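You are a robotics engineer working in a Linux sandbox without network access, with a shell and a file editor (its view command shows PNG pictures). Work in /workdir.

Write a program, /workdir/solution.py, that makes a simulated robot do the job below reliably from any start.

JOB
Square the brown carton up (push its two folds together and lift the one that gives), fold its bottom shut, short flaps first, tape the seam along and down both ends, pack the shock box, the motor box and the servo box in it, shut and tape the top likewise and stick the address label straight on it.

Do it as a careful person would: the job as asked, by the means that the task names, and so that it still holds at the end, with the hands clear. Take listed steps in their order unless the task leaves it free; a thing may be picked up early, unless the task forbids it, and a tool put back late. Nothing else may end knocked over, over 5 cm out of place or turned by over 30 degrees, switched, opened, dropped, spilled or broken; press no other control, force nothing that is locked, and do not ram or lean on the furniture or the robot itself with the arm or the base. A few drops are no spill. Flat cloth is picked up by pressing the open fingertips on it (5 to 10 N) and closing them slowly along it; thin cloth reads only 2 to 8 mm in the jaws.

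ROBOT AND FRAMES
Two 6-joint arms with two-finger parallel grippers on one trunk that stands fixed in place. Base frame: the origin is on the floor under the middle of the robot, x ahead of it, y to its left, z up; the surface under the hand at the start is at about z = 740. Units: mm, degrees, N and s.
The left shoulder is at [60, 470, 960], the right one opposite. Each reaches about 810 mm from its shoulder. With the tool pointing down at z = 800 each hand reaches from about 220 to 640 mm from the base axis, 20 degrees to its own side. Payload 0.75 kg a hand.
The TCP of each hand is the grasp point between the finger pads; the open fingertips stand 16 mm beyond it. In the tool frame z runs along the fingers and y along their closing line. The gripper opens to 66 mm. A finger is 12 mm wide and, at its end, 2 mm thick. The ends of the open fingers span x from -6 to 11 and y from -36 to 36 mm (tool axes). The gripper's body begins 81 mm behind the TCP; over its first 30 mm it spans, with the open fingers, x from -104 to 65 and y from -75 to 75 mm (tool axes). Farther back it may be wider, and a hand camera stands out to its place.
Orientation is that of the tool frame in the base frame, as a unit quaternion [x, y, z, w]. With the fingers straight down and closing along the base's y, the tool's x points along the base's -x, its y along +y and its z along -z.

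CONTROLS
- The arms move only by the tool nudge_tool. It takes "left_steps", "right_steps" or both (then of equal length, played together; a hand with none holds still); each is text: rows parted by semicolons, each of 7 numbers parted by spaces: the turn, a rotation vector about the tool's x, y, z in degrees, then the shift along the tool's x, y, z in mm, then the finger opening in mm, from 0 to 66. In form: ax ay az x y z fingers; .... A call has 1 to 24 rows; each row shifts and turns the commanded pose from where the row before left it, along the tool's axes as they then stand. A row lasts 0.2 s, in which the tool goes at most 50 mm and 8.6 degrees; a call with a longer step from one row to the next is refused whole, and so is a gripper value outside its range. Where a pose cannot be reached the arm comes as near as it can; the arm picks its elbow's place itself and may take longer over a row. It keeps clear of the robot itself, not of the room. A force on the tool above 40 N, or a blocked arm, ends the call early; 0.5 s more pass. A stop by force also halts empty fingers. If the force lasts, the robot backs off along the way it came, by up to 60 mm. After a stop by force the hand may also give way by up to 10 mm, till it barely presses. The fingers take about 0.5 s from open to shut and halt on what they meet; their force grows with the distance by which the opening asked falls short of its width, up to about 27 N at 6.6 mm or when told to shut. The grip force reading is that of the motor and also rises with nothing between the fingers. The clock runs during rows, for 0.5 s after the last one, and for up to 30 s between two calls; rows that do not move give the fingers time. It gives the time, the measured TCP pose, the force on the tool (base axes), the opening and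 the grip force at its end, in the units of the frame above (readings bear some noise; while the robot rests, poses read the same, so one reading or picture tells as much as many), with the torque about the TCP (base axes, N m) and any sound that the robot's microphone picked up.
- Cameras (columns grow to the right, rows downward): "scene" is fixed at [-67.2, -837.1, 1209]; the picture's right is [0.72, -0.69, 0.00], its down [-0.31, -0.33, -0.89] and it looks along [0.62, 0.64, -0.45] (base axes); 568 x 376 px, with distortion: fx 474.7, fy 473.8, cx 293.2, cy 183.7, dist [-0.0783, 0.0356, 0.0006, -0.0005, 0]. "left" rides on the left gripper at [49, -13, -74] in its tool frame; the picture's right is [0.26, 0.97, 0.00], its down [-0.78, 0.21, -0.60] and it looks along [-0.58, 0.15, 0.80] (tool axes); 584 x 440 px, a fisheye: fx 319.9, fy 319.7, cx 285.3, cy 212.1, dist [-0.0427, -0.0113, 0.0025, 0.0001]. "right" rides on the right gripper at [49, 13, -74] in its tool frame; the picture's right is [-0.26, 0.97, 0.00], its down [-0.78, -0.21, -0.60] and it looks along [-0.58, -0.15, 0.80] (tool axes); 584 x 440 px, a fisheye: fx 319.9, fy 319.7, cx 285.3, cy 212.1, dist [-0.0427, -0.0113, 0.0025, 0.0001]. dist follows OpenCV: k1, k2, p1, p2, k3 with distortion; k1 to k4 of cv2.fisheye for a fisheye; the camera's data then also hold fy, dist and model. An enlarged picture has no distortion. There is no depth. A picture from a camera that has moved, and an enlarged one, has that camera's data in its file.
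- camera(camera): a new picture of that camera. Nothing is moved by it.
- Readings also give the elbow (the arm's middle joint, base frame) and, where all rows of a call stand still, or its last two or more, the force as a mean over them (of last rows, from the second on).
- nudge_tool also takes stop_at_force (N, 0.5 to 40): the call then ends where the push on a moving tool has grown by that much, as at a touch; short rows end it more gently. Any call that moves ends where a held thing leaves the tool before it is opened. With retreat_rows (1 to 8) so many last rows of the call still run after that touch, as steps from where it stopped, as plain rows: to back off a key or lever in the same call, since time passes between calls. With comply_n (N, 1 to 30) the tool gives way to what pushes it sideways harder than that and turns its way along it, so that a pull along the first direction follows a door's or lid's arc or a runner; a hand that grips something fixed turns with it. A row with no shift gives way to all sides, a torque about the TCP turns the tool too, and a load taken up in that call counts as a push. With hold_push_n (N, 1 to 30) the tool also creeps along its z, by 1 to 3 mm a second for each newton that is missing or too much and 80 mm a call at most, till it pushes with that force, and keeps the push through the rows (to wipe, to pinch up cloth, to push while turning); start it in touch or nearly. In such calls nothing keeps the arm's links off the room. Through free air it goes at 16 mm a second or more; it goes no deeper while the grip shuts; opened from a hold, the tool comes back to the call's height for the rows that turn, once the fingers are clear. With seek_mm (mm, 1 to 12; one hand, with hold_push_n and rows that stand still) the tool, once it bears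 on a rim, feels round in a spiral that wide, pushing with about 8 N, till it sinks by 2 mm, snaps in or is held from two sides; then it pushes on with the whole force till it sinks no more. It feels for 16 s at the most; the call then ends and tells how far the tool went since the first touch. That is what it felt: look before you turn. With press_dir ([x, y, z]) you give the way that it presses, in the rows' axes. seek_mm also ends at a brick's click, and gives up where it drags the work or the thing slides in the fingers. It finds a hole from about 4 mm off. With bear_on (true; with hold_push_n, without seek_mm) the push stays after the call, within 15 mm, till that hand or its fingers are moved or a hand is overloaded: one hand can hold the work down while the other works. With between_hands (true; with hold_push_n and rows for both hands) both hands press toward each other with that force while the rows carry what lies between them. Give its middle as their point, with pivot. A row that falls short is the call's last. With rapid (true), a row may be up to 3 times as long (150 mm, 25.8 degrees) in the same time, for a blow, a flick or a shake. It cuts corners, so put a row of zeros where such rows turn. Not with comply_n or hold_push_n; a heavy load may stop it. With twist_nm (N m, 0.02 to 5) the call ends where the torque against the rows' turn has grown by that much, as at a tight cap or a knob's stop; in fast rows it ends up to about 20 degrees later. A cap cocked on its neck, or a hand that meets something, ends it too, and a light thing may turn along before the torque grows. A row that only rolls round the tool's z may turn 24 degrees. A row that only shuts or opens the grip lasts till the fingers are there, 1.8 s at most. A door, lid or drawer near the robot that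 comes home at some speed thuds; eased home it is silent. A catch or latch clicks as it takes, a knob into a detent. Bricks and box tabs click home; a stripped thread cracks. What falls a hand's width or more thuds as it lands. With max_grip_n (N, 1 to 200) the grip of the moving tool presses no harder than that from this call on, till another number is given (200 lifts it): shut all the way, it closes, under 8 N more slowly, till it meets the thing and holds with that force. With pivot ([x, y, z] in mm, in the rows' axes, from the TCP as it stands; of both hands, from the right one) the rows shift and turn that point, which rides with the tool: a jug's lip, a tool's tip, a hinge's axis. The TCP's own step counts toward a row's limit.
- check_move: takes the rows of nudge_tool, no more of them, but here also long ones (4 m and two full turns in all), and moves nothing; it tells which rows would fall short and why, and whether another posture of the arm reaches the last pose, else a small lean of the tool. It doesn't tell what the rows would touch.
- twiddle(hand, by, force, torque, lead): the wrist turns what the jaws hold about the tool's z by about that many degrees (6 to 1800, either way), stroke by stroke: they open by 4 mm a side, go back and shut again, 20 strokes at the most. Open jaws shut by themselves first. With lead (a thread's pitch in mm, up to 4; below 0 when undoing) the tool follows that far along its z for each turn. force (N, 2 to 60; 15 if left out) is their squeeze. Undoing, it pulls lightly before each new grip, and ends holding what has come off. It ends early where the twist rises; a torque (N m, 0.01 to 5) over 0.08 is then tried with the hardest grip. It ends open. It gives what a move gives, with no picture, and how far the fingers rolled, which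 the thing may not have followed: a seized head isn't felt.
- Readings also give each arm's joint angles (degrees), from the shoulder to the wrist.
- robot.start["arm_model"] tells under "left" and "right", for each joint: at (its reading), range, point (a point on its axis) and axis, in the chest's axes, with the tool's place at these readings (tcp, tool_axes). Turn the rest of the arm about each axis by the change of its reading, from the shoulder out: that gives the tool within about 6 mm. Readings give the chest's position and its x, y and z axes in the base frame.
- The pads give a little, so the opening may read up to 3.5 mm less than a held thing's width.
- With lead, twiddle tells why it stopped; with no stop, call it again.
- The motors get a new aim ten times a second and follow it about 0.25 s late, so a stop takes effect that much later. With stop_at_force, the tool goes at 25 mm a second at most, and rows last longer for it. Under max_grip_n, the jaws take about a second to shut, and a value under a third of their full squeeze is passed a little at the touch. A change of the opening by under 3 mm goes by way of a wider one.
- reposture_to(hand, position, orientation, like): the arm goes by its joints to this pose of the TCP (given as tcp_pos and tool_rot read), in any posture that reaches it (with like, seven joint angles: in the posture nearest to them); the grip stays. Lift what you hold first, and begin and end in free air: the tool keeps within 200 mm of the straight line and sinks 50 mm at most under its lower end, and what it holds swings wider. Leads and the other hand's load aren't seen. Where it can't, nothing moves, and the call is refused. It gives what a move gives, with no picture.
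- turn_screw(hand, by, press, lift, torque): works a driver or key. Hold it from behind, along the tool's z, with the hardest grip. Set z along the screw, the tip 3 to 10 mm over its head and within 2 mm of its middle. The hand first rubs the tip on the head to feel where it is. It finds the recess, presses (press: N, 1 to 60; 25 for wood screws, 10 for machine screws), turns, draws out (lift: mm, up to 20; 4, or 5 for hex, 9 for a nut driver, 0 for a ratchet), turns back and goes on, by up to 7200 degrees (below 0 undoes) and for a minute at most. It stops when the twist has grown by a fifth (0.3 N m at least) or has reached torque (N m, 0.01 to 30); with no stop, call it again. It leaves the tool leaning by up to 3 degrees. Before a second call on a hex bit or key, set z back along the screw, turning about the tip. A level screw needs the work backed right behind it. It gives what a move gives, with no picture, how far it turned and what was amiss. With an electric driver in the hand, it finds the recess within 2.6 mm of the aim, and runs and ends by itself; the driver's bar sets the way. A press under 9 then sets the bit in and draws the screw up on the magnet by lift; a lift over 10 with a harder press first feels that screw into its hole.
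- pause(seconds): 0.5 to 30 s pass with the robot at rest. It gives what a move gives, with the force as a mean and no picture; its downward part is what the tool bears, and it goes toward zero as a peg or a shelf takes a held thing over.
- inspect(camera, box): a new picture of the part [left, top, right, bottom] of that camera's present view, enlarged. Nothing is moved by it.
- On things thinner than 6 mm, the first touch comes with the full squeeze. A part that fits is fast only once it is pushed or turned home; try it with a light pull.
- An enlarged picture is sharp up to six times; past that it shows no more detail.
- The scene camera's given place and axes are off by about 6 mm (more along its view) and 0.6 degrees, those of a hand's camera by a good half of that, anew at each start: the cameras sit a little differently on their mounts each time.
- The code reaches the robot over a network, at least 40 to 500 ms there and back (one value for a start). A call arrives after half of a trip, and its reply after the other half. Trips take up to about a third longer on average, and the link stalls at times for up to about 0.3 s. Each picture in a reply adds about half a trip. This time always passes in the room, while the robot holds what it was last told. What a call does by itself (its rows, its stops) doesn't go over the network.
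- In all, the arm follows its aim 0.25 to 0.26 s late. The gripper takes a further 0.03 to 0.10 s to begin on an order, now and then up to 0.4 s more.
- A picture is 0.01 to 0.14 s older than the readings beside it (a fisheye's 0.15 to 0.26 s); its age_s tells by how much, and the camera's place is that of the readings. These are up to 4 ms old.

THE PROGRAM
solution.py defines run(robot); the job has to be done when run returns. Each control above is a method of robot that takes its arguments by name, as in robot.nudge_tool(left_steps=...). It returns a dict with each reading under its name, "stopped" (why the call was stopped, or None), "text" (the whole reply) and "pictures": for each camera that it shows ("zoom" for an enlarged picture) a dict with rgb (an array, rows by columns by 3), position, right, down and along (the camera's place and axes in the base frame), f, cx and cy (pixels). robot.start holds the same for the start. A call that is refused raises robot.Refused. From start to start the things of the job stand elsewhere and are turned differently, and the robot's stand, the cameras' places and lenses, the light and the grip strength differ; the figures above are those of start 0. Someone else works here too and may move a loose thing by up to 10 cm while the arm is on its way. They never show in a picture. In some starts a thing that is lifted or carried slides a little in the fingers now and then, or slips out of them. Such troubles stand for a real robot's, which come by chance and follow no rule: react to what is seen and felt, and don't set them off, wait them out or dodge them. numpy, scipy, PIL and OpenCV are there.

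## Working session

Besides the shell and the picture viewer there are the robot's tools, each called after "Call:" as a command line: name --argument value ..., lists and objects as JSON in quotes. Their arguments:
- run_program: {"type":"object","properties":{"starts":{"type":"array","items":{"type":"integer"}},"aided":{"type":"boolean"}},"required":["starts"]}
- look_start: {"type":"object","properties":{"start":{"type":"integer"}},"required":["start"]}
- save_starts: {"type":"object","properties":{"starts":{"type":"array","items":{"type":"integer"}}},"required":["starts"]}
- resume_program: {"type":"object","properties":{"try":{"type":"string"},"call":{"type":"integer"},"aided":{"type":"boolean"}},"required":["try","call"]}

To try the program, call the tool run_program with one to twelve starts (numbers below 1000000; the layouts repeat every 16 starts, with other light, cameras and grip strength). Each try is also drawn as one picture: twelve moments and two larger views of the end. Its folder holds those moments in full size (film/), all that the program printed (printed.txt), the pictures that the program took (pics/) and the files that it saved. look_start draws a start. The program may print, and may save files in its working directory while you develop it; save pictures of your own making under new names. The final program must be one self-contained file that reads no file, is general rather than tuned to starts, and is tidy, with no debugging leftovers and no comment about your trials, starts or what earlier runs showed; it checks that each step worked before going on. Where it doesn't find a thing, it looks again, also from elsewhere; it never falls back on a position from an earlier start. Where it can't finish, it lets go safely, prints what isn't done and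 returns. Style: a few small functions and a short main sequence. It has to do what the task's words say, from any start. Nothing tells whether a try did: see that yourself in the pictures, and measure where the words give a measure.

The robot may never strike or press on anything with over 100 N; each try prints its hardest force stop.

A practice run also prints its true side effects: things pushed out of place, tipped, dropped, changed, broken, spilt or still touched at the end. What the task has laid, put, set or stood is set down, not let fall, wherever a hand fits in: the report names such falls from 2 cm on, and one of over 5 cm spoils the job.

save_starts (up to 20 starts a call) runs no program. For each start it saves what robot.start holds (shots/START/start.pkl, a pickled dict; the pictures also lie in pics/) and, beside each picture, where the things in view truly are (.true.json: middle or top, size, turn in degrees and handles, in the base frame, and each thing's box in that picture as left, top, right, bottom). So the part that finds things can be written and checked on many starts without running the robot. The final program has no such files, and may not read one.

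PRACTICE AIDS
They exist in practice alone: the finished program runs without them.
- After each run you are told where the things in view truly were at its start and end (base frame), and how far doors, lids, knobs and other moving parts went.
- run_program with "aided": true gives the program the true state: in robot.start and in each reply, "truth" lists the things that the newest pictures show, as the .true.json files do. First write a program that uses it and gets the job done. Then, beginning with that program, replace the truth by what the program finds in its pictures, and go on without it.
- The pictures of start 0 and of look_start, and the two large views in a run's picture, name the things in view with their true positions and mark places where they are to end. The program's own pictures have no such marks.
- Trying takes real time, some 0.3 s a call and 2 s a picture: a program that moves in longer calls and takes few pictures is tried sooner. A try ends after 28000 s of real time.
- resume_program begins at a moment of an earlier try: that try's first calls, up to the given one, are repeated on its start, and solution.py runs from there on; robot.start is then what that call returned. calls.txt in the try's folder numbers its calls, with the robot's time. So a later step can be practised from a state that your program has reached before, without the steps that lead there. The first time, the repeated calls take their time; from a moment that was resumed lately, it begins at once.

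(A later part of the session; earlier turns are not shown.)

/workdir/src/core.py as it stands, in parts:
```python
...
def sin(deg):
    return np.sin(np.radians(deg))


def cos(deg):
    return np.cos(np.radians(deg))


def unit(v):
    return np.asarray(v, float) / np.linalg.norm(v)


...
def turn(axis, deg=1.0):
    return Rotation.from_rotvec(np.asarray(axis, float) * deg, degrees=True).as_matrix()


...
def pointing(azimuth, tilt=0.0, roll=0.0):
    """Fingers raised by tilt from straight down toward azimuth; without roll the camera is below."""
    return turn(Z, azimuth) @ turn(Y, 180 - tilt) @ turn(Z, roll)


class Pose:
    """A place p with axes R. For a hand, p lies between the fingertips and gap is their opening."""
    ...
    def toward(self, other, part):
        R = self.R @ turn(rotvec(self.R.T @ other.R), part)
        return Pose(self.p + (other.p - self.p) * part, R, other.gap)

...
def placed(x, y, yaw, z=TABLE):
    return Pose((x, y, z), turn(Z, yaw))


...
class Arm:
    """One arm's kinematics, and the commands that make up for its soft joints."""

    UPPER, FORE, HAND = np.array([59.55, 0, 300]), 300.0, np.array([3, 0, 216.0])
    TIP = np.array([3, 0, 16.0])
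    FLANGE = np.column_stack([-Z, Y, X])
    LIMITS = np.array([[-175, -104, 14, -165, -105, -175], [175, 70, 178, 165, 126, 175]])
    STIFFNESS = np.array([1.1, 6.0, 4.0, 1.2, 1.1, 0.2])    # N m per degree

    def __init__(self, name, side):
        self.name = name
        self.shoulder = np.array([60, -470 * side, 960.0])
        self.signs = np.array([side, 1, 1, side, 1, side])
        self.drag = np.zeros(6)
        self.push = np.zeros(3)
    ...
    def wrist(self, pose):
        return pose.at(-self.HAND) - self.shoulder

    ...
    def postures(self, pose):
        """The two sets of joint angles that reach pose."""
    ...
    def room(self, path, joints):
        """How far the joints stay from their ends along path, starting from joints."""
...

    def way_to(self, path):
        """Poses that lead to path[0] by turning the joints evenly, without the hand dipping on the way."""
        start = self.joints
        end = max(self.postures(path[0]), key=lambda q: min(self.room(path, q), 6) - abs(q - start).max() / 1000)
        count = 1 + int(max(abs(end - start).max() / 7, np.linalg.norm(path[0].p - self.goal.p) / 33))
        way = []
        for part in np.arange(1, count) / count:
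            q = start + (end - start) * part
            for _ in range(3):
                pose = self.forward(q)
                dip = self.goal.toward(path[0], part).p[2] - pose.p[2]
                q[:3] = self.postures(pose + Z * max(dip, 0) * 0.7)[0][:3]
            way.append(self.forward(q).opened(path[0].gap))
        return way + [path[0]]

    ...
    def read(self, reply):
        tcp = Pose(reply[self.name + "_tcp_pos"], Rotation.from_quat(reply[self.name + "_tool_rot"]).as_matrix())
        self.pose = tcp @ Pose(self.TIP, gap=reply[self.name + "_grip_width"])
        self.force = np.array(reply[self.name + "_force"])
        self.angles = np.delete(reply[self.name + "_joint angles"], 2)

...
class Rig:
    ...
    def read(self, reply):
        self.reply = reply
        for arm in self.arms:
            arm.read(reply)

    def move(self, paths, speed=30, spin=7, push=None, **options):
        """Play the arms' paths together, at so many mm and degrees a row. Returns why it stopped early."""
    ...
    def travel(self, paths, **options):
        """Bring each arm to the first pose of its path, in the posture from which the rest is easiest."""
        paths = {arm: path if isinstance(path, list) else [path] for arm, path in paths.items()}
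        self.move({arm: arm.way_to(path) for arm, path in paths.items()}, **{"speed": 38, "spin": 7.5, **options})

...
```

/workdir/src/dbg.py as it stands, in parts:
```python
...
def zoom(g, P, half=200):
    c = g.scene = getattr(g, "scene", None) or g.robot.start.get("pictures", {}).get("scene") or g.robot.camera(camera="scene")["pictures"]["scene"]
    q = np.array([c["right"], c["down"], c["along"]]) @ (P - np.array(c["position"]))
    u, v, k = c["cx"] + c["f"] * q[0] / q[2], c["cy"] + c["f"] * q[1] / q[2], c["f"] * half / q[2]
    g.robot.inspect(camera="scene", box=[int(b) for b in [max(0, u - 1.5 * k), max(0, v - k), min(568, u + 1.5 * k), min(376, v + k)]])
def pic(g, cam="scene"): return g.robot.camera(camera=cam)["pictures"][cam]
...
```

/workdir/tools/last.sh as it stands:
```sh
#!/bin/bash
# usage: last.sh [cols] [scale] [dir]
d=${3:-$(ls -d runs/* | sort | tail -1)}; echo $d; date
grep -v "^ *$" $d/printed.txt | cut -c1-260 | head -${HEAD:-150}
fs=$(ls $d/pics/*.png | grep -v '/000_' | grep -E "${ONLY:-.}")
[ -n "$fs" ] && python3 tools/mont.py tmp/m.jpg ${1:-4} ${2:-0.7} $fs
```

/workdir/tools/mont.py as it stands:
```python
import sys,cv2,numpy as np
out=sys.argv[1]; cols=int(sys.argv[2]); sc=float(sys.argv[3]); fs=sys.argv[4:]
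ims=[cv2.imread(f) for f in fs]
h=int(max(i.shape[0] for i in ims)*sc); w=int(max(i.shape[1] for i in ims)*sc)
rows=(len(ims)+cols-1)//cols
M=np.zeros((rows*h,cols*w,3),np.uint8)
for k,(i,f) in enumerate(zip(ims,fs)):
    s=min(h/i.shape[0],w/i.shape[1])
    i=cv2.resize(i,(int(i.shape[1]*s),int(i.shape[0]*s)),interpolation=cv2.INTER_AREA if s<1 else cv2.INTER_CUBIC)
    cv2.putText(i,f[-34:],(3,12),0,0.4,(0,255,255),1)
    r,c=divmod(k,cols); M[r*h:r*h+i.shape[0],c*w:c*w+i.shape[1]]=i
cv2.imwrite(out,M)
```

Call:
resume_program --try "runs/038_start6" --call 170 --aided true

```text
start 6: the program ran to its end; ended at 351 s after 24 calls; force stops 0; side effects: none; picture: runs/039_start6/film.png
truly, at the start (base frame, mm): brown carton middle [503.0, -113.0, 742.0], turned -97.0 degrees; shock box middle [409.0, 196.0, 758.0], turned -77.0 degrees; brown carton inside top [459.0, -108.0, 818.0], turned -97.0 degrees; motor box middle [344.0, 120.0, 767.0], turned -77.0 degrees; servo box middle [319.0, 233.0, 762.0], turned -77.0 degrees; address label middle [585.0, 154.0, 815.0], turned -96.0 degrees; spares board middle [370.0, 177.0, 743.0], turned -77.0 degrees; brown carton left bottom flap middle [423.0, -73.0, 748.0], turned to 0.0 degrees (shut 90.0, open 0.0); brown carton front bottom flap middle [415.0, -103.0, 742.0], turned to 0.0 degrees (shut 90.0, open 0.0); brown carton back bottom flap middle [398.0, -252.0, 751.0], turned to 0.0 degrees (shut 90.0, open 0.0); brown carton left wall middle [507.0, -83.0, 748.0], turned to 2.0 degrees (shut 90.0, open 0.0); label feeder middle [611.0, 151.0, 777.0], turned -96.0 degrees; brown carton right bottom flap middle [398.0, -282.0, 744.0], turned to -0.0 degrees (shut 90.0, open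 0.0); brown carton back wall middle [486.0, -262.0, 751.0], turned to 178.0 degrees (shut 90.0, open 0.0); brown carton left top flap middle [591.0, -93.0, 748.0], turned to 0.0 degrees (shut 90.0, open 0.0); brown carton front top flap middle [592.0, -124.0, 742.0], turned to 0.0 degrees (shut 90.0, open 0.0)
truly, at the end (base frame, mm): brown carton middle [317.0, -252.0, 866.0], turned -78.0 degrees; shock box middle [409.0, 196.0, 758.0], turned -77.0 degrees; brown carton inside top [392.0, -236.0, 911.0], turned -78.0 degrees; motor box middle [344.0, 120.0, 767.0], turned -77.0 degrees; servo box middle [319.0, 233.0, 762.0], turned -77.0 degrees; address label middle [585.0, 154.0, 815.0], turned -96.0 degrees; brown carton left bottom flap middle [377.0, -173.0, 913.0], turned to 90.0 degrees (shut 90.0, open 0.0); brown carton front bottom flap middle [355.0, -244.0, 917.0], turned to 90.3 degrees (shut 90.0, open 0.0); brown carton back bottom flap middle [432.0, -235.0, 917.0], turned to 89.9 degrees (shut 90.0, open 0.0); brown carton right wall middle [415.0, -344.0, 866.0], turned to 87.4 degrees (shut 90.0, open 0.0); brown carton right bottom flap middle [409.0, -307.0, 910.0], turned to 94.7 degrees (shut 90.0, open 0.0); brown carton left wall middle [371.0, -135.0, 866.0], turned to 87.4 degrees (shut 90.0, open 0.0); brown carton back wall middle [469.0, -227.0, 866.0], turned to 92.6 degrees (shut 90.0, open 0.0); brown carton right top flap middle [415.0, -344.0, 782.0], turned to 0.4 degrees (shut 90.0, open 0.0); red tape gun middle [443.0, -474.0, 769.0], turned -11.0 degrees; brown carton left top flap middle [371.0, -134.0, 782.0], turned to -0.8 degrees (shut 90.0, open 0.0)
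truly, parts that move: brown carton left bottom flap turns from 90 (shut) to 0 (open) degrees: 0 at the start, 0 to 91.1 on the way, 90 at the end; brown carton front bottom flap turns from 90 (shut) to 0 (open) degrees: 0 at the start, 0 to 90.3 on the way, 90.3 at the end; brown carton back bottom flap turns from 90 (shut) to 0 (open) degrees: 0 at the start, 0 to 90.4 on the way, 89.9 at the end; brown carton left wall turns from 90 (shut) to 0 (open) degrees: 2 at the start, 2 to 87.4 on the way, 87.4 at the end; brown carton right bottom flap turns from 90 (shut) to 0 (open) degrees: -0 at the start, -0 to 94.8 on the way, 94.7 at the end; brown carton back wall turns from 90 (shut) to 0 (open) degrees: 178 at the start, 92.6 to 178 on the way, 92.6 at the end; brown carton left top flap turns from 90 (shut) to 0 (open) degrees: 0 at the start, -0.9 to 0 on the way, -0.8 at the end; brown carton front top flap turns from 90 (shut) to 0 (open) degrees: 0 at the start, 0 to 2.3 on the way, 1.9 at the end
```

```bash
cd /workdir; ONLY="zoom|left|right" tools/last.sh 4 0.75
```

```text
runs/039_start6
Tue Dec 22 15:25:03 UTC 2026
172   T: label[585 154 815]y-96.0t0 carton[ 317 -252  866]y-78.0t90 bbf=90 bw=93 fbf=90 ftf=2 in[ 392 -236  911] lbf=90 ltf=-1 lw=87 rbf=95 rw=87 motor[344 120 767]y-77.0t0 gun[ 363  -98 1011]y-94.0t88 servo[319 233 762]y-77.0t0 shock[409 196 758]y-77.0t0
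   gun gam 40 twist -3 roller in B [169.3   6.1 -54.5] []
173 main r [446 -416 1152] e[0.5 -1.1 0.5] r[1 0 -1] F[-2 0 -5] g21.6
174 main r [453 -454 1148] e[-0.2 -1.3 -2.1] r[1 0 -1] F[-4 1 -7] g21.8
175 main r [432 -465 1056] e[1.5 -2.2 2.1] r[-1 0 0] F[1 0 -2] g21.8
176 main r [387 -482 985] e[2.3 -1.7 2.9] r[0 -1 0] F[0 0 -2] g21.7
177   T: gun[ 430 -473  951]y-13.0t55
   gun gam 55 twist -2 roller in B [-320.8  -42.7  -81.9] []
178 main r [388 -481 925] e[2.6 -0.9 2.6] r[0 -1 0] F[0 0 -1] g21.7
179 main r [386 -480 754] e[1.2 -0.3 2. ] r[0 0 0] F[0 0 7] g21.8
180   T: btf=-1 rtf=0 gun[ 443 -473  769]y-11.0t1
181 main r [386 -481 754] e[1.4 -0.4 2. ] r[0 0 0] F[0 0 0] g54.5
182 main r [383 -481 952] e[-1.4 -0.8 -0.4] r[0 0 0] F[1 0 -2] g54.5
183   T: gun[ 443 -474  769]y-11.0t0
184 main l [315 -170 948] e[-3.6 0.4 -5.6] r[1 0 0] F[2 -8 -2] g0.0
185 main l [357 -69 936] e[0.1 0.4 -3.3] r[0 0 0] F[3 -5 -3] g65.9
189 main l [383 -216 1005] e[-4.9 0.7 -3.8] r[1 1 0] F[-6 8 0] g65.9
191 main r [597 -416 1022] e[-0.9 -0.8 -2.4] r[0 0 0] F[-5 1 0] g65.4
192 main r [428 -403 958] e[0.5 -0.8 -1.1] r[0 0 0] F[-4 1 0] g65.4
```

View /workdir/tmp/m.jpg

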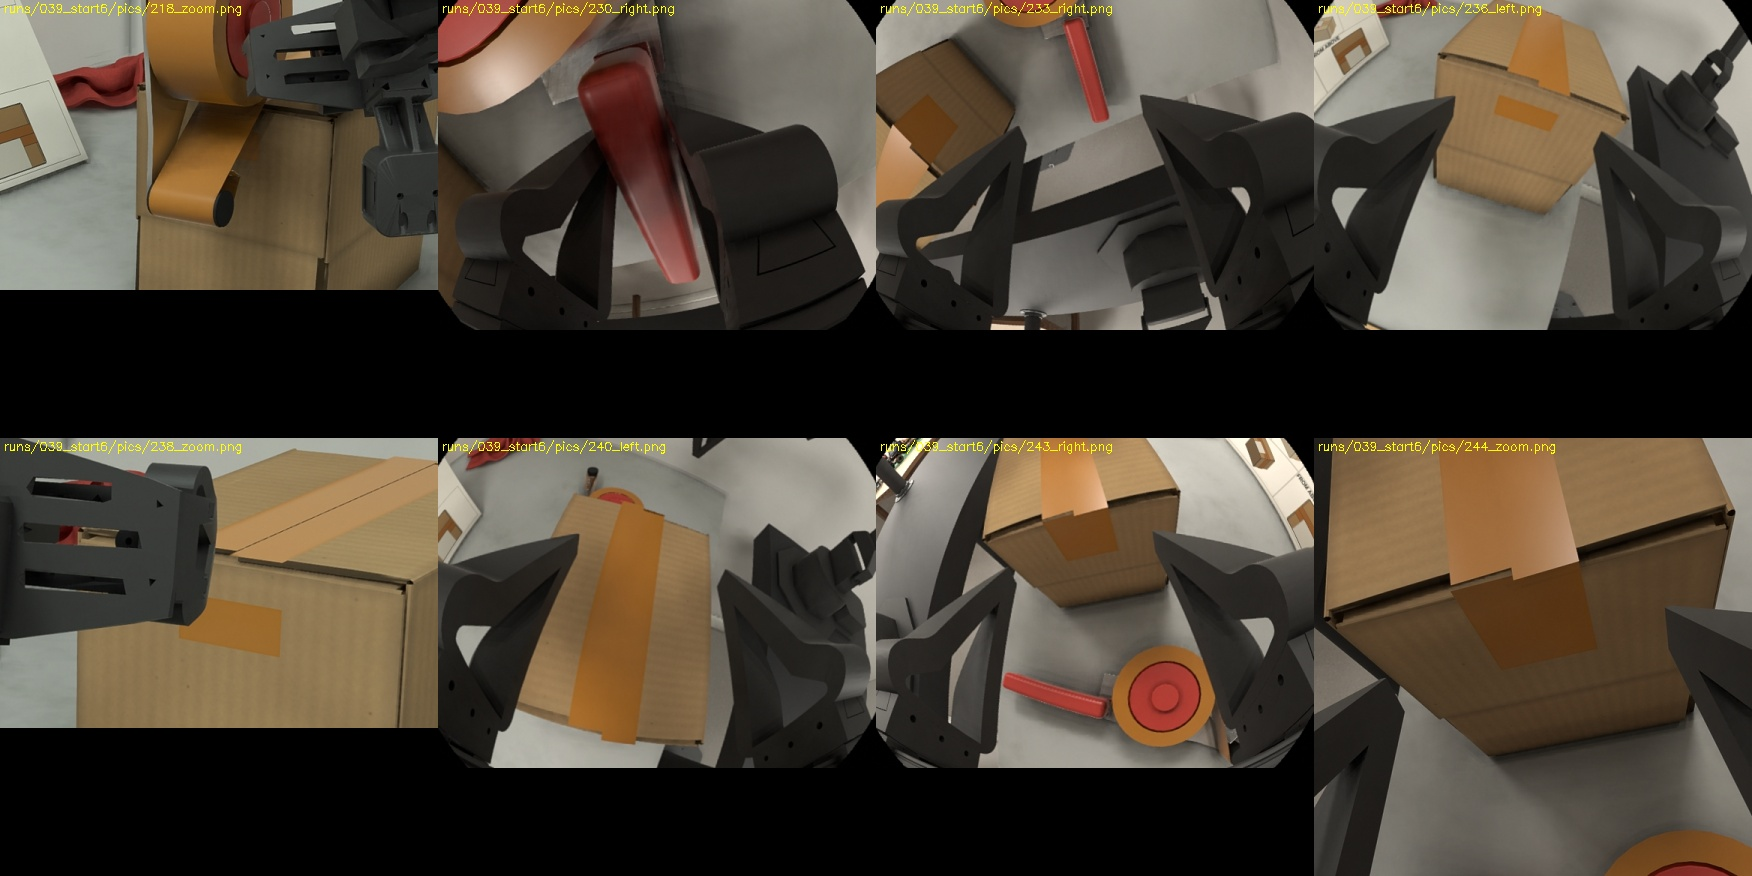

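```bash
cd /workdir; cp src/e1.py src/e1_039.py; cat src/e1_026.py src/e1_027.py src/e1_031.py src/e1_033.py; grep -n "def hand_points" -A22 src/lib0.py
```

```text
def flat(g):
    t=g.robot.truth["brown carton"]; C=placed(*t["centre"][:2],t["yaw"]+90)
    return C@Pose((0,107,0))      # origin: middle of the left fold; x along the tube, -y across to the right fold
def main(g):
    L,R=g.arms; pic(g); C=flat(g); S=270; RO=-90
    P=C.at((-20,-62,9)); hold=Pose(P,pointing(heading(P-L.shoulder),33),60)
    sg=np.sign(pointing(0,52,RO)[2,1])
    low=lambda d,z,w=66: C@Pose((d,-S,z),pointing(0,52,RO))@Pose((0,(w/2+2)*sg,0),gap=w)
    g.travel({R:low(-140,100)}); g.travel({L:hold+Z*100})
    g.move({L:hold+Z*20,R:low(-140,20)})
    g.move({L:hold,R:low(-140,8)},speed=8)
    g.move({L:[hold]*5},push={L:-Z*12})
    g.move({R:low(-140,1)},speed=3)
    z0=1+(R.pose.p-R.goal.p)[2]; pic(g,"right"); C=flat(g)
    g.move({R:[low(-140,z0+3),low(-119,z0+3)]},speed=4); pic(g,"right")
    g.grip(R,0); pic(g,"right"); C=flat(g)
    along=lambda r,phi,tilt,gap: C@Pose((-51-r*cos(phi),-S,10.5+r*sin(phi)),pointing(0,tilt,RO),gap)
    g.move({R:[along(70,30,48,0),along(70,45,42,0),along(70,58,36,0)]},speed=6)
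    g.grip(R,24); pic(g,"right"); C=flat(g)
    g.move({R:[along(55,55,40,24),along(35,42,48,24),along(15,45,50,20)]},speed=6)
    g.grip(R,0); pic(g,"right"); C=flat(g)
    g.move({L:[hold+Z*60,hold+(-80,200,200)]},speed=20)
    def held(F,al,th,phi):
        d1=-Y*cos(al)+Z*sin(al); d2=-Y*cos(al-th)+Z*sin(al-th); n=Y*sin(al-th)+Z*cos(al-th)
        z=X*cos(phi)-n*sin(phi)
        return C@Pose(F+d1*152+d2*(S-152)-X*51-z*15,axes(z,d2))
    F0=Z*5; F1=-Y*150+Z*3
    g.move({R:[held(F0+(F1-F0)*k/8+Z*min(20,10*k),2+108*k/8,2,max(10,40-6*k)) for k in range(1,9)]},speed=25,spin=6); pic(g)
    g.move({R:[held(F1,110+.35*t,t,p) for t,p in ((2,10),(20,10),(45,10),(75,10),(105,10),(130,12),(142,18))]},speed=10,spin=4); pic(g)
    g.move({R:[held(F1,110+.35*t,t,15) for t in (120,90)]+[held(F1+Z*60,130,90,15)]},speed=20); pic(g)
    B=placed(410,-230,105)
    st=B@Pose((-13,-76,190),axes(-Z*cos(10)+Y*sin(10),-X))
    g.move({R:st+Z*50},speed=20); pic(g)
    g.move({R:st+Z*10},speed=10); pic(g)
    g.move({R:st+Z*-3},speed=5); pic(g)
    g.grip(R,30); pic(g)
    g.move({R:st+Z*85}); pic(g); pic(g,"right")
    for t in g.robot.truth.values():
        if "carton" in t["name"]: print(t)
def main(g):
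    L,R=g.arms
    B=placed(410,-230,105)
    hand=Pose((-13,-76,65),axes(-Z*cos(10)+Y*sin(10),-X))
    way=[Pose(B.p+Z*(125*cos(a)+75*sin(a)+30+a*.3)+X*a,turn(Z,105-a/6)@turn(X,-a))@hand for a in (90,70,50,30,15,0)]
    g.move({R:way[0]},speed=20); pic(g)
    g.move({R:way[1:3]},speed=20); pic(g)
    g.move({R:way[3:]},speed=20); pic(g)
    st=way[-1]+Z*-30
    g.move({R:st+Z*-3},speed=5); pic(g)
    g.grip(R,30); pic(g)
    g.move({R:st+Z*85}); pic(g); pic(g,"right")
    for t in g.robot.truth.values():
        if "wall" in t["name"]: print(t)
def main(g):
    L,R=g.arms
    B=placed(411,-245,102,913)
    def finger(s,x,y,z,roll=0,gap=66,outer=False,t=65):
        # frame of the hand's own end: x inward from the end wall, y inward from the straddled long wall
        E=B@placed(0,0,90+90*s,0)
        return E@Pose((-104+x,73-y,z),pointing(0,t,180+roll))@Pose((0,(gap/2+1)*(1 if outer else -1),0),gap=gap)
    short=lambda s,phi,r,y=48: finger(s,r*sin(phi)-4*cos(phi),y,r*cos(phi)+6*sin(phi))
    g.grip(R,24); g.move({R:R.goal+Z*75})
    g.travel({R:[finger(-1,-50,48,110),short(-1,90,50),finger(-1,52,38,6,50)]}); g.move({R:finger(-1,-40,48,62)}); pic(g)
    g.move({R:[short(-1,*a) for a in ((0,62),(15,62),(30,62),(45,60),(60,56),(75,53),(90,52))]},speed=8,push={R:-Z*7}); pic(g,"right"); pic(g)
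    g.move({R:[finger(-1,52,48,4,35),finger(-1,52,48,3,70)]},speed=8,push={R:-Z*7}); pic(g,"right")
    g.move({R:[finger(-1,52,48,3,75,w) for w in (58,50,42,34)]},speed=8,push={R:-Z*7}); pic(g,"right"); pic(g)
    g.move({R:[finger(-1,66,42,32,50,55,True),finger(-1,66,44,29,0,66,True,55)]},speed=8,push={R:-Z*7}); pic(g,"right")
    g.move({R:[finger(-1,66,50,16,-20,66,True,40),finger(-1,66,52,8,-30,66,True,30)]},speed=8,push={R:-Z*10}); pic(g,"right"); pic(g)
    g.move({R:[finger(-1,66,52,8,-30,w,True,30) for w in (55,44,33,22,11,0)]},speed=8,push={R:-Z*12}); pic(g,"right")
    g.move({L:[finger(1,52,-28,50,0,66,True)]},speed=8); pic(g,"left")
    g.move({L:[finger(1,52,30,50,0,66,True)]},speed=8); pic(g,"left")
    g.move({L:[finger(1,52,65,36,0,66,True)]},speed=8); pic(g,"left")
    g.move({L:[finger(1,52,55,20,0,66,True,55),finger(1,52,42,8,0,66,True,50)]},speed=8,push={L:-Z*12}); pic(g,"left"); pic(g)
    g.move({L:[L.goal]*3},push={L:-Z*20})
    g.move({R:R.goal+Z*60},speed=15); pic(g,"right"); zoom(g,B.p)
def main(g):
    L,R=g.arms
    B=placed(411,-245,102,911)
    def on(side,phi,r,along=0,off=4):
        half,z=(104,0) if side%180==0 else (75,3.5)
        return (B@placed(0,0,side,0)).at((half-r*sin(phi)+off*cos(phi),along,z+r*cos(phi)+off*sin(phi)))
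    def ori(az,t,roll,lean=0): return B.R@turn(X,lean)@pointing(az,t,roll)
    g.grip(R,24); g.move({R:R.goal+Z*75})
    tip=lambda phi,r,t: Pose(on(180,phi,r,12),ori(0,t,90,-10),0)
    g.travel({R:[tip(-20,120,50),tip(90,50,40)]}); g.move({R:tip(-30,70,50)})
    g.move({R:[tip(0,62,50),tip(30,60,50),tip(60,56,50),tip(90,52,40),tip(110,50,30),tip(130,48,15),tip(152,45,0)]},speed=8,push={R:-Z*5-B.R@X*5}); g.robot.pause(seconds=8); zoom(g,B.p)
    g.move({R:[tip(110,50,10),tip(70,60,10)]},speed=15)
    stop=lambda x,z: Pose(B.at((107+x,-12,z)),ori(180,62,180),66)
    g.move({L:[L.goal+Z*50,stop(30,40),stop(20,-35),stop(0,-35)]},speed=15); pic(g)
    tip=lambda phi,r,t: Pose(on(0,phi,r,-12),ori(0,t,90,-10),0)
    g.move({R:[R.goal+Z*45,tip(30,70,30)]})
    g.move({R:[tip(60,56,30),tip(90,52,30),tip(110,50,30),tip(130,48,30),tip(152,45,25)]},speed=8,push={R:-Z*5+B.R@X*5}); g.robot.pause(seconds=8); zoom(g,B.p)
    g.move({R:[tip(110,50,30),tip(70,60,30),tip(30,110,30)],L:stop(40,-20)},speed=15); zoom(g,B.p)
    t=g.robot.truth["inside"]; B=placed(*t["top"][:2],t["yaw"]+180,911)
    lt=lambda phi,r,t=53: Pose(on(90,phi,r,-45),ori(186,t,210),0)
    rt=lambda phi,r: Pose(on(-90,phi,r,45),ori(-15,35,0),0)
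    g.move({R:rt(-25,115)}); g.travel({L:[lt(-45,80,40)+B.R@X*90,lt(0,60)]}); g.move({L:lt(-35,72),R:rt(-35,72)}); g.move({L:lt(-10,58),R:rt(-10,58)}); pic(g)
    for ps,F in (((10,25),2),((40,55),2.5),((70,),2),((80,90),0)):
        g.move({L:[lt(p,55) for p in ps],R:[rt(p,55) for p in ps]},speed=6,push={L:B.R@(0,-F,-ps[-1]/14),R:B.R@(0,F,-ps[-1]/14)}); zoom(g,B.p)
    g.robot.pause(seconds=8)
    hold=Pose(B.at((55,0,8)),ori(180,50,180),66)
    g.move({L:[lt(55,58),lt(35,70)],R:[rt(55,58),rt(35,70)]},speed=10); pic(g)
    g.move({R:R.goal+B.R@(-150,30,20)})
    g.move({L:[hold+Z*65+B.R@X*15,hold+Z*45]},speed=15); pic(g,"left")
    g.move({L:hold},speed=6,push={L:-Z*20}); pic(g,"left"); zoom(g,B.p)
49:def hand_points(h, p, R, g):
50-    parts = dict(BODY)
51-    f = []
52-    for d in np.linspace(0, 88, 10):
53-        k = min(d, 65) / 65
54-        for x in (-3 - 27 * k, 3, 9 + 23 * k):
55-            for y in (g / 2 + 5 * k, g / 2 + 2 + 24 * k): f += [[x, y, 16 - d], [x, -y, 16 - d]]
56-    parts["finger"] = np.array(f)
57-    parts = {k: v @ R.T + p for k, v in parts.items()}
58-    q = ik(h, p, R)
59-    if q is not None:
60-        _, _, e, w = fk(h, q)
61-        parts["forearm"] = grid([-25, -25, 0], [25, 25, 300], 25) @ aim(w - e, x=-Z + 1e-3 * X).T + e
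62-    return parts
63-def box_dist(P, c, R, size):
64-    d = abs((P - c) @ R) - np.array(size) / 2
65-    return (np.linalg.norm(np.maximum(d, 0), axis=1) + np.minimum(d.max(1), 0)).min()
66-
67-class Rig:
68-    def __init__(s, robot):
69-        s.robot = robot; s.r = robot.start; s.log = []; s.truth = {}
70-        if "left_tcp_pos" not in s.r: s.r = robot.pause(seconds=0.5)
71-        s.cmd = {h: s.pose(h) for h in (L, R_)}
```

```bash
cd /workdir; python3 - <<'E'
s=open('src/core.py').read()
s=s.replace("[[-175, -104, 14, -165","[[-175, -104, 30, -165")
s=s.replace('''    def way_to(self, path):''','''    def ease(self, path):
        """How many degrees path stays from the joints' ends and from a straight wrist."""
        bent = min(self.postures(pose)[0][4] for pose in path)
        return min(bent / 2 + 4, max(self.room(path, q) for q in self.postures(path[0])))

    def easiest(self, paths):
        """The first of paths that is easy, or else the least hard."""
        return max(paths, key=lambda path: min(self.ease(path), 14))

    def way_to(self, path):''')
open('src/core.py','w').write(s)
E
cat > src/e1.py <<'E'
def end_of(g,arm): return placed(0,0,180*(arm is g.left),0)@Pose((-107,0,0))
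def roll_over(g,start,end,low,high):
    L,R=g.arms
    carry=[start.toward(end,a/90)@Pose(Z*(low*cos(a)+high*sin(a)+lift),turn(X,a)) for a,lift in ((0,0),(0,14),(15,16),(30,16),(45,16),(60,16),(75,16),(90,16),(90,0))]
    paths={arm:arm.easiest([[c@Pose(R=turn(X,-lead))@end_of(g,arm)@Pose((-4,0,0),pointing(0,tilt,roll),30) for c in carry] for tilt in (45,35,55,28,62)]) for arm,lead,roll in ((L,35,0),(R,70,180))}
    for a in paths: print(a.name,"ease",a.ease(paths[a]))
    back=lambda k,d,z=0:{arm:p[k]+(p[k].p-carry[k].p)*d/110+Z*z for arm,p in paths.items()}
    g.travel({arm:[p]+paths[arm] for arm,p in back(0,50,30).items()})
    g.move(back(0,15),speed=15); g.move(back(0,0),speed=5)
    squeeze=lambda k:{arm:unit(carry[k].p-p[k].p)*7 for arm,p in paths.items()}
    g.move({a:[p[0]]*4 for a,p in paths.items()},push=squeeze(0)); zoom(g,carry[0].p)
    for k in (1,3,5,7):
        g.move({a:p[k:k+2] for a,p in paths.items()},speed=8,spin=4,push=squeeze(k)); zoom(g,carry[0].p)
    g.move({a:[p[-1]]*3 for a,p in paths.items()}); g.move(back(-1,50,20),speed=15); zoom(g,carry[0].p)
def main(g):
    L,R=g.arms
    t=g.robot.truth["inside"]; B=placed(*t["top"][:2],t["yaw"]+180); W=placed(400,-210,118)
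    roll_over(g,B,W,118,77)
    roll_over(g,W,W,77,61); pic(g,"left"); pic(g,"right")
E
tail -1 runs/039_start6/calls.txt; python3 tools/mk.py e1.py runs/039_start6:194 v
```

```text
194 350.7 s inspect
call 196  l[ 66  37  68 -23  29  60] r[ -18   21  113  -46  -32 -101]
call 197  l[ 69  32  84 -52  28  19] r[-21   2 121  38  32 -72]
call 198  l[ 69  32  84 -52  28  19] r[-22  21 136  93  74 -53]
call 199 right/rail/red tape gun=3 l[ 70  43  73 -50  30  17] r[-15  27 139 102  72 -61]
call 200 right/rail/red tape gun=4 l[ 70  46  67 -47  32  14] r[-12  25 140 105  72 -63]
call 201 right/rail/red tape gun=8 l[ 71  46  66 -47  31  14] r[-10  26 141 105  72 -63]
call 203  l[ 67  41  61 -18  36  -5] r[ -8  14 134  89  63 -30]
call 205  l[ 59  44  57  21  45 -19] r[ -1  17 114  58  66  22]
call 207  l[ 51  49  61  57  50 -32] r[ 5 33 90 40 84 55]
call 209  l[ 48  57  62  76  53 -41] r[ 8 47 75 35 93 66]
call 211  l[ 48  57  63  76  54 -41] r[ 6 47 75 34 93 66]
call 212  l[ 47  44  82  81  54 -50] r[  0  49  67  32 101  66]
call 214 right/rail/red tape gun=1 l[ 76  37  92 -83  34  65] r[-13  36 114  85  77 -46]
call 215 right/rail/red tape gun=-28 right/finger/red tape gun=-5 right/housing/red tape gun=1 l[ 74  46  81 -80  34  61] r[ -9  41 118  91  74 -53]
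call 216 right/rail/red tape gun=-28 right/housing/red tape gun=4 right/finger/red tape gun=-2 l[ 74  48  76 -76  34  57] r[ -7  39 120  93  74 -55]
call 217 right/rail/red tape gun=-18 right/housing/red tape gun=8 l[ 74  48  75 -77  34  57] r[ -4  39 120  92  74 -55]
call 219 right/rail/red tape gun=-9 l[ 70  40  78 -55  24  44] r[ -2  29 118  81  67 -30]
call 221  l[ 61  38  79  27  16 -20] r[  2  27 106  56  68  18]
call 223  l[ 53  46  77  82  34 -55] r[ 7 38 87 39 84 53]
call 225  l[ 50  55  74  95  46 -60] r[ 8 49 75 35 92 65]
call 227 right/housing/red tape gun=2 l[ 50  55  74  95  46 -60] r[ 6 49 75 34 92 65]
call 228 right/housing/red tape gun=7 l[ 48  44  91 100  48 -69] r[  0  50  67  31 100  65]
```

```bash
cd /workdir; sed -i 's/((L,35,0),(R,70,180))/((L,45,0),(R,48,180))/; s/(45,35,55,28,62)/(35,45,55,28,62)/; s/W,118,77)/W,104,77)/; s/W,W,77,61/W,W,77,75/' src/e1.py; python3 tools/mk.py e1.py runs/039_start6:194 v; sed -n 36,48p src/lib0.py
```

```text
call 196  l[ 69  37  73 -48  32  63] r[-16  16 114 -46 -38 -89]
call 197  l[ 72  35  86 -75  32  37] r[-16   2 125  37  19 -47]
call 198  l[ 72  35  86 -75  32  37] r[-16  10 137  85  53 -23]
call 199  l[ 72  46  74 -71  33  34] r[ -9  15 140  98  49 -33]
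call 200  l[ 73  49  69 -67  34  29] r[ -6  13 141 102  48 -34]
call 201  l[ 74  48  68 -68  33  29] r[ -3  13 142 101  49 -34]
call 203  l[ 70  42  65 -37  34   9] r[  0   7 130  69  48  10]
call 205  l[ 62  42  60   8  40 -12] r[  6  19 103  37  71  55]
call 207  l[ 54  47  63  47  44 -28] r[ 11  42  72  27 100  78]
call 209  l[ 50  53  65  68  47 -39] r[ 14  59  53  26 114  87]
call 211  l[ 50  53  66  67  47 -39] r[ 11  59  53  25 114  87]
call 212  l[ 49  41  84  73  46 -49] r[  6  62  43  23 122  85]
call 214  l[ 76  40  80 -56  50  38] r[ -9  24 117  76  58 -19]
call 215  l[ 79  43  80 -69  51  47] r[ -9  24 117  76  58 -19]
call 216 right/rail/red tape gun=0 l[ 78  52  67 -67  51  43] r[ -4  28 122  84  54 -27]
call 217 right/rail/red tape gun=3 l[ 77  55  61 -65  52  39] r[ -2  26 123  87  53 -28]
call 218 right/rail/red tape gun=6 l[ 77  55  61 -65  51  39] r[  1  27 124  86  54 -28]
call 220  l[ 73  45  64 -48  43  30] r[  4  20 116  63  55   7]
call 222  l[64 40 67 -2 34  3] r[ 9 27 94 35 74 52]
call 224  l[ 54  46  67  48  40 -28] r[ 12  45  68  27 101  77]
call 226  l[ 50  53  65  68  47 -40] r[ 14  59  53  26 114  87]
call 228  l[ 50  53  65  68  47 -40] r[ 11  59  53  25 114  87]
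call 229  l[ 49  41  84  73  46 -49] r[  6  62  43  22 122  85]
def reach(h, p, R): return np.linalg.norm(p - 200 * R[:, 2] - SH[h])
def lean(h, p, R, most=580):
    ax = np.cross(R[:, 2], p - SH[h])
    for d in range(0, 90):
        if reach(h, p, turn(ax, d) @ R) < most: break
    return turn(ax, d) @ R

def grid(lo, hi, step=14):
    ax = [np.linspace(a, b, max(2, int(np.ceil((b - a) / step)) + 1)) for a, b in zip(lo, hi)]
    return np.stack(np.meshgrid(*ax), -1).reshape(-1, 3)
BODY = {"rail": grid([-32, -75, -96], [20, 75, -72]), "cam": grid([20, -24, -90], [65, 24, -66]),
        "housing": grid([-104, -22, -132], [-62, 22, -92]), "neck": grid([-62, -15, -130], [-30, 15, -110]),
        "motor": grid([-32, -24, -150], [20, 24, -96]), "wrist": grid([-28, -28, -225], [28, 28, -150])}
```

Call:
resume_program --try "runs/039_start6" --call 194 --aided true

```text
start 6: the program ran to its end; ended at 416 s after 39 calls; force stops 0; side effects: none; picture: runs/040_start6/film.png
truly, at the start (base frame, mm): brown carton middle [503.0, -113.0, 742.0], turned -97.0 degrees; shock box middle [409.0, 196.0, 758.0], turned -77.0 degrees; brown carton inside top [459.0, -108.0, 818.0], turned -97.0 degrees; motor box middle [344.0, 120.0, 767.0], turned -77.0 degrees; servo box middle [319.0, 233.0, 762.0], turned -77.0 degrees; address label middle [585.0, 154.0, 815.0], turned -96.0 degrees; spares board middle [370.0, 177.0, 743.0], turned -77.0 degrees; brown carton left bottom flap middle [423.0, -73.0, 748.0], turned to 0.0 degrees (shut 90.0, open 0.0); brown carton front bottom flap middle [415.0, -103.0, 742.0], turned to 0.0 degrees (shut 90.0, open 0.0); brown carton back bottom flap middle [398.0, -252.0, 751.0], turned to 0.0 degrees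 (shut 90.0, open 0.0); brown carton left wall middle [507.0, -83.0, 748.0], turned to 2.0 degrees (shut 90.0, open 0.0); label feeder middle [611.0, 151.0, 777.0], turned -96.0 degrees; brown carton right bottom flap middle [398.0, -282.0, 744.0], turned to -0.0 degrees (shut 90.0, open 0.0); brown carton back wall middle [486.0, -262.0, 751.0], turned to 178.0 degrees (shut 90.0, open 0.0); brown carton left top flap middle [591.0, -93.0, 748.0], turned to 0.0 degrees (shut 90.0, open 0.0); brown carton front top flap middle [592.0, -124.0, 742.0], turned to 0.0 degrees (shut 90.0, open 0.0)
truly, at the end (base frame, mm): brown carton middle [448.0, -183.0, 895.0], turned -61.0 degrees; shock box middle [409.0, 196.0, 758.0], turned -77.0 degrees; motor box middle [344.0, 120.0, 767.0], turned -77.0 degrees; servo box middle [319.0, 233.0, 762.0], turned -77.0 degrees; address label middle [585.0, 154.0, 815.0], turned -96.0 degrees; brown carton right top flap middle [427.0, -320.0, 819.0], turned to 1.5 degrees (shut 90.0, open 0.0); brown carton left wall middle [397.0, -93.0, 818.0], turned to 87.4 degrees (shut 90.0, open 0.0); brown carton left top flap middle [323.0, -135.0, 818.0], turned to 1.2 degrees (shut 90.0, open 0.0); brown carton right wall middle [502.0, -279.0, 818.0], turned to 87.4 degrees (shut 90.0, open 0.0); red tape gun middle [441.0, -473.0, 769.0], turned -11.0 degrees; brown carton right bottom flap middle [522.0, -224.0, 817.0], turned to 93.4 degrees (shut 90.0, open 0.0); brown carton front top flap middle [370.0, -226.0, 895.0], turned to 0.7 degrees (shut 90.0, open 0.0); brown carton front bottom flap middle [492.0, -158.0, 857.0], turned to 90.2 degrees (shut 90.0, open 0.0); brown carton back top flap middle [373.0, -232.0, 742.0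], turned to 0.0 degrees (shut 90.0, open 0.0); brown carton back wall middle [451.0, -189.0, 742.0], turned to 92.6 degrees (shut 90.0, open 0.0); brown carton back bottom flap middle [495.0, -164.0, 780.0], turned to 89.6 degrees (shut 90.0, open 0.0)
truly, parts that move: brown carton left bottom flap turns from 90 (shut) to 0 (open) degrees: 0 at the start, 0 to 90 on the way, 89.9 at the end; brown carton front bottom flap turns from 90 (shut) to 0 (open) degrees: 0 at the start, 0 to 90.3 on the way, 90.2 at the end; brown carton back bottom flap turns from 90 (shut) to 0 (open) degrees: 0 at the start, 0 to 90.2 on the way, 89.6 at the end; brown carton left wall turns from 90 (shut) to 0 (open) degrees: 2 at the start, 2 to 87.4 on the way, 87.4 at the end; brown carton right bottom flap turns from 90 (shut) to 0 (open) degrees: -0 at the start, -0 to 94.7 on the way, 93.4 at the end; brown carton back wall turns from 90 (shut) to 0 (open) degrees: 178 at the start, 92.6 to 178 on the way, 92.6 at the end; brown carton left top flap turns from 90 (shut) to 0 (open) degrees: 0 at the start, -0.9 to 4.2 on the way, 1.2 at the end; brown carton front top flap turns from 90 (shut) to 0 (open) degrees: 0 at the start, 0 to 2.3 on the way, 0.7 at the end
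```

```bash
cd /workdir; ONLY="zoom|left|right" tools/last.sh 6 0.5
```

```text
runs/040_start6
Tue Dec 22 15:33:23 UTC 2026
left ease 16.413394171085834
right ease 10.651161333832448
196 roll_over l [372 -108 903] e[-0.8 1.5 -4.9] r[0 0 0] F[3 -8 -3] g29.9
196 roll_over r [627 -534 987] e[0.6 -0.9 -4. ] r[0 0 0] F[5 -2 -4] g29.8
197 roll_over l [357 -77 872] e[-1.7 0.6 -2.4] r[1 0 0] F[2 -5 -4] g29.9
197 roll_over r [490 -549 893] e[1.1 -0.8 -0.7] r[0 0 0] F[4 0 -2] g29.8
198 roll_over l [356 -77 872] e[-2.  0.8 -1.7] r[0 0 0] F[3 -6 -3] g29.9
198 roll_over r [427 -395 875] e[1.6 -1.3 0.9] r[-1 0 0] F[2 0 2] g29.8
199 roll_over l [364 -111 842] e[-1.8 2.1 -2.3] r[0 0 0] F[-2 6 1] g29.9
199 roll_over r [420 -361 845] e[1.9 -1.4 0.8] r[0 0 0] F[1 0 2] g29.8
200 roll_over l [368 -125 842] e[-1.2 2.1 -2.4] r[0 0 0] F[-1 7 1] g29.9
200 roll_over r [417 -347 844] e[1.7 -2.7 -0.5] r[0 0 0] F[5 -2 -4] g29.8
201 roll_over l [367 -126 842] e[-1.5 1.4 -2.1] r[1 0 0] F[-4 15 2] g29.8
201 roll_over r [417 -347 844] e[2.3 -2.  0.3] r[0 0 0] F[6 -9 -3] g29.8
202   T: label[585 154 815]y-96.0t0 carton[ 319 -248  867]y-76.0t90 bbf=90 bw=93 fbf=90 ftf=1 in[ 393 -229  911] lbf=90 ltf=-1 lw=87 rbf=95 rtf=0 rw=87 motor[344 120 767]y-77.0t0 servo[319 233 762]y-77.0t0 shock[409 196 758]y-77.0t0
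203   T: btf=-1 gun[ 441 -473  769]y-11.0t0
204 roll_over l [361 -124 867] e[-4.7 0.3 -9.7] r[1 0 -1] F[-2 7 -5] g29.9
204 roll_over r [421 -342 876] e[-0.4 -3.1 -0.5] r[0 0 0] F[3 -9 -4] g29.8
205   T: carton[ 319 -248  869]y-73.0t90 in[ 392 -225  914]
206 roll_over l [354 -120 878] e[-4.3 -1. -6. ] r[0 0 -1] F[-5 10 -2] g29.9
206 roll_over r [434 -331 883] e[-0.2 -3.8 -0.5] r[0 0 0] F[-2 -8 0] g29.8
207   T: carton[ 325 -250  867]y-67.0t90 in[ 395 -220  911]
208 roll_over l [349 -115 857] e[-1.9 -1.1 -0.5] r[0 -1 -1] F[-2 6 1] g29.9
208 roll_over r [447 -319 856] e[1.2 -4.8 -1.4] r[0 0 0] F[-3 -9 1] g29.8
209   T: carton[ 330 -250  866]y-62.0t90 btf=0 in[ 397 -214  911]
210 roll_over l [348 -111 816] e[0.5 0.6 -0.7] r[0 -1 -1] F[-4 8 2] g29.9
210 roll_over r [454 -313 817] e[2.1 -4.9 -0.4] r[0 0 0] F[-1 -9 2] g29.8
211   T: carton[ 329 -251  866]y-60.0t90 in[ 395 -213  911]
212 roll_over l [347 -111 813] e[-0.9 1.1 -3.7] r[0 0 0] F[-3 5 2] g29.9
212 roll_over r [455 -312 815] e[2.7 -4.1 -2.2] r[0 0 0] F[-8 -2 1] g29.8
213 roll_over l [322 -67 833] e[-1.9 0.6 -3.7] r[0 0 0] F[5 -5 -3] g29.9
213 roll_over r [477 -355 835] e[0.9 -2.6 -2.4] r[0 0 0] F[-11  0  1] g29.8
214   T: in[ 395 -212  911]
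left ease 14.573928748312703
right ease 10.655726702981404
215 roll_over l [326 -47 845] e[-2.6 0.3 -0.7] r[0 0 0] F[0 0 2] g29.9
215 roll_over r [476 -354 844] e[0.1 -1.8 -2.9] r[0 0 0] F[5 -1 -4] g29.8
216 roll_over l [321 -66 845] e[-3.  1.3 -1.5] r[0 0 0] F[-1 0 2] g29.9
216 roll_over r [476 -354 844] e[0. -1.8 -2.8] r[0 0 0] F[6 0 -4] g29.8
217 roll_over l [339 -97 814] e[-1.8 1.4 -2.8] r[0 0 0] F[-2 7 2] g29.9
217 roll_over r [461 -323 816] e[1.4 -1.9 -1.1] r[0 0 0] F[1 0 2] g29.8
218 roll_over l [346 -111 814] e[-2.2 0.9 -3.1] r[0 0 0] F[-1 8 1] g29.9
218 roll_over r [455 -311 814] e[2.5 -2.7 -3. ] r[0 0 0] F[5 -1 -5] g29.8
219 roll_over l [346 -112 814] e[-1.6 0.4 -3.1] r[0 0 0] F[-5 10 2] g29.9
219 roll_over r [454 -310 815] e[1.7 -1.8 -2.1] r[0 0 0] F[7 -8 -3] g29.8
220   T: carton[ 326 -246  867]y-60.0t90 in[ 393 -207  911] ltf=3
221 roll_over l [346 -112 842] e[-1.6 0.2 -7.7] r[1 0 -1] F[0 -3 -3] g29.9
221 roll_over r [452 -311 848] e[0.1 -3.3 -1.6] r[0 0 0] F[4 -6 -3] g29.8
222   T: carton[ 349 -232  919]y-60.0t114 board[370 177 743]y-77.0t0
223 roll_over l [345 -113 857] e[-2.7 -0.7 -6.5] r[0 0 0] F[0 -3 -2] g29.9
223 roll_over r [452 -311 862] e[-0.2 -3. -1.3] r[0 1 -1] F[-2 -8 1] g29.8
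224   T: carton[ 448 -182  899]y-62.0t175 ltf=4 rtf=2
225 roll_over l [344 -112 846] e[-3.5 -0.4 -2.1] r[0 -1 0] F[-8 12 1] g29.9
225 roll_over r [453 -311 848] e[0.6 -3.2 -0.7] r[-1 0 0] F[-4 -8 1] g29.8
226   T: carton[ 446 -184  896]y-61.0t180
227 roll_over l [346 -112 814] e[-1.5 -0.4 -0.6] r[0 -1 0] F[-7 10 2] g29.9
227 roll_over r [455 -311 814] e[2.7 -3.4 -0.6] r[-1 0 -1] F[-1 -9 2] g29.8
228   T: carton[ 451 -185  899]y-62.0t178
229 roll_over l [347 -112 813] e[-1.3 0. -2.2] r[0 -1 0] F[-1 4 1] g29.9
229 roll_over r [455 -312 812] e[2.9 -4.3 -3.4] r[-1 0 0] F[-1 -1 1] g29.8
230 roll_over l [323 -67 830] e[-1.5 0.6 -5. ] r[1 0 0] F[5 -6 -4] g29.9
230 roll_over r [477 -354 833] e[0.9 -1.3 -1.9] r[0 0 0] F[-11 -1  2] g29.8
231   T: carton[ 448 -183  895]y-61.0t180 ltf=1
233   T: rbf=93
```

View /workdir/tmp/m.jpg

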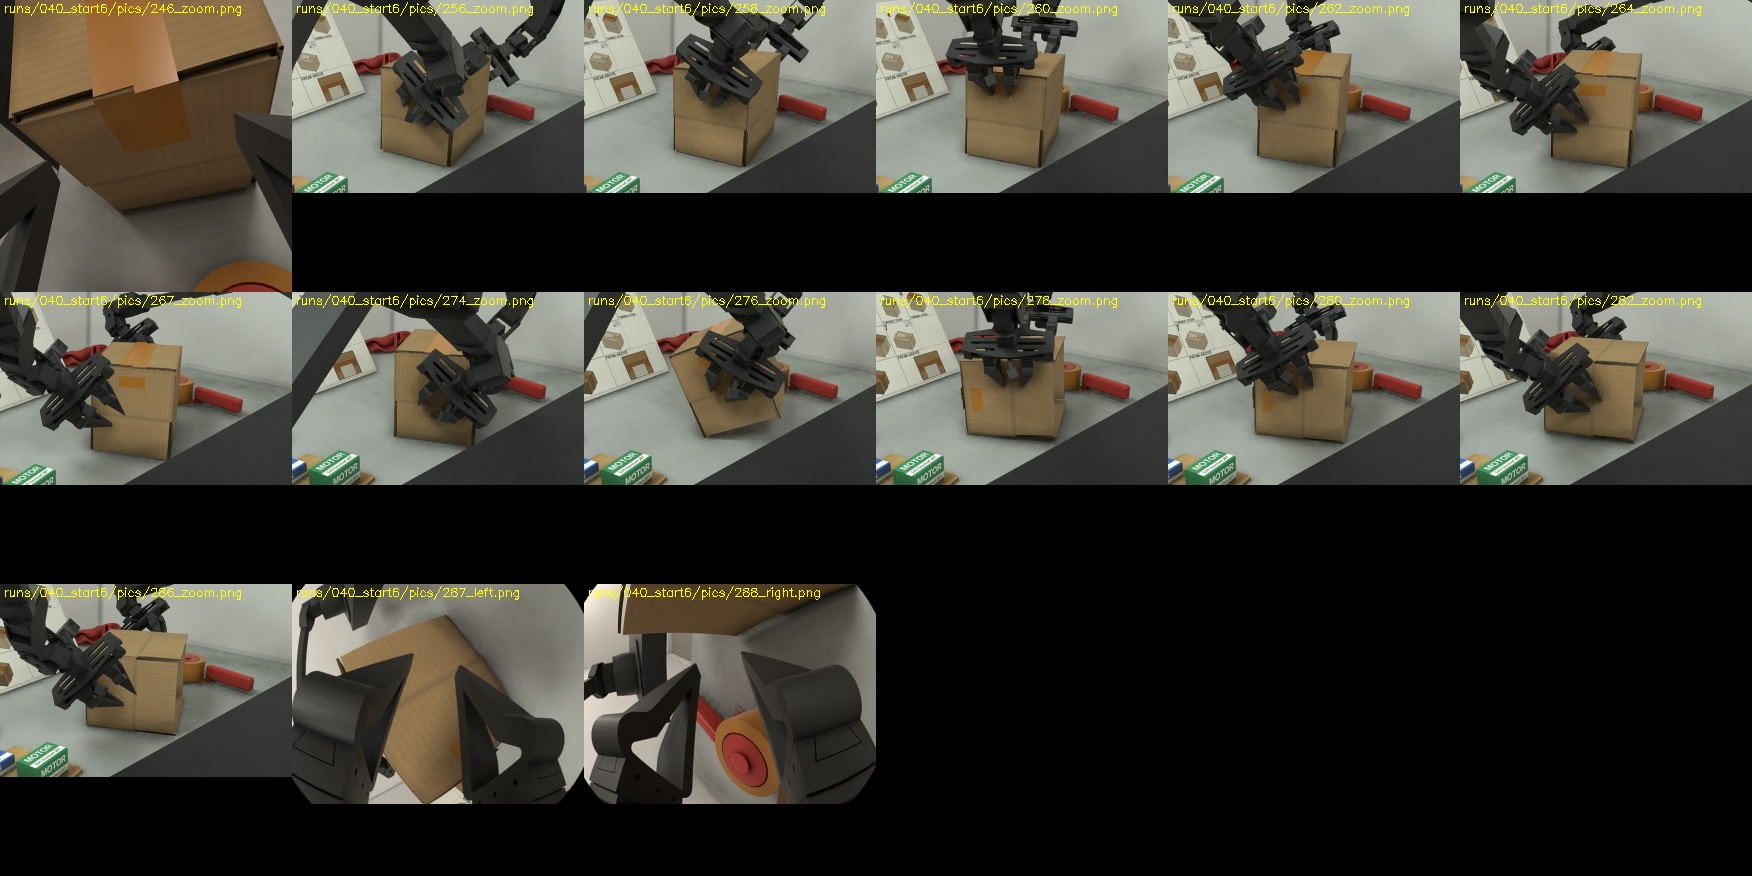

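```bash
cd /workdir; sed -i 's/((L,45,0),(R,48,180))/((L,56,0),(R,48,180))/; s/(35,45,55,28,62)/((47,) if arm is R else (35,45,55,28,62))/; s/W,104,77)/W,112,77)/; s/W,W,77,75/W,W,77,67/; s/placed(400,-210,118)/placed(390,-175,118)/; s/roll),30)/roll),20)/; s/p\[k\].p)\*7/p[k].p)*9/' src/e1.py; python3 tools/mk.py e1.py runs/039_start6:194
```

```text
call 215 right/rail/red tape gun=-3 right/housing/red tape gun=2 l[ 80  50  78 -79  57  52] r[ -1  34 115  80  64 -23]
call 216 right/rail/red tape gun=0 right/housing/red tape gun=6 l[ 80  52  73 -78  57  48] r[  1  32 117  82  63 -24]
call 217 right/rail/red tape gun=8 l[ 80  52  72 -79  56  48] r[  4  32 117  82  64 -24]
call 228 right/housing/red tape gun=8 l[ 51  34  95  70  37 -54] r[  6  61  50  34 117  88]
```

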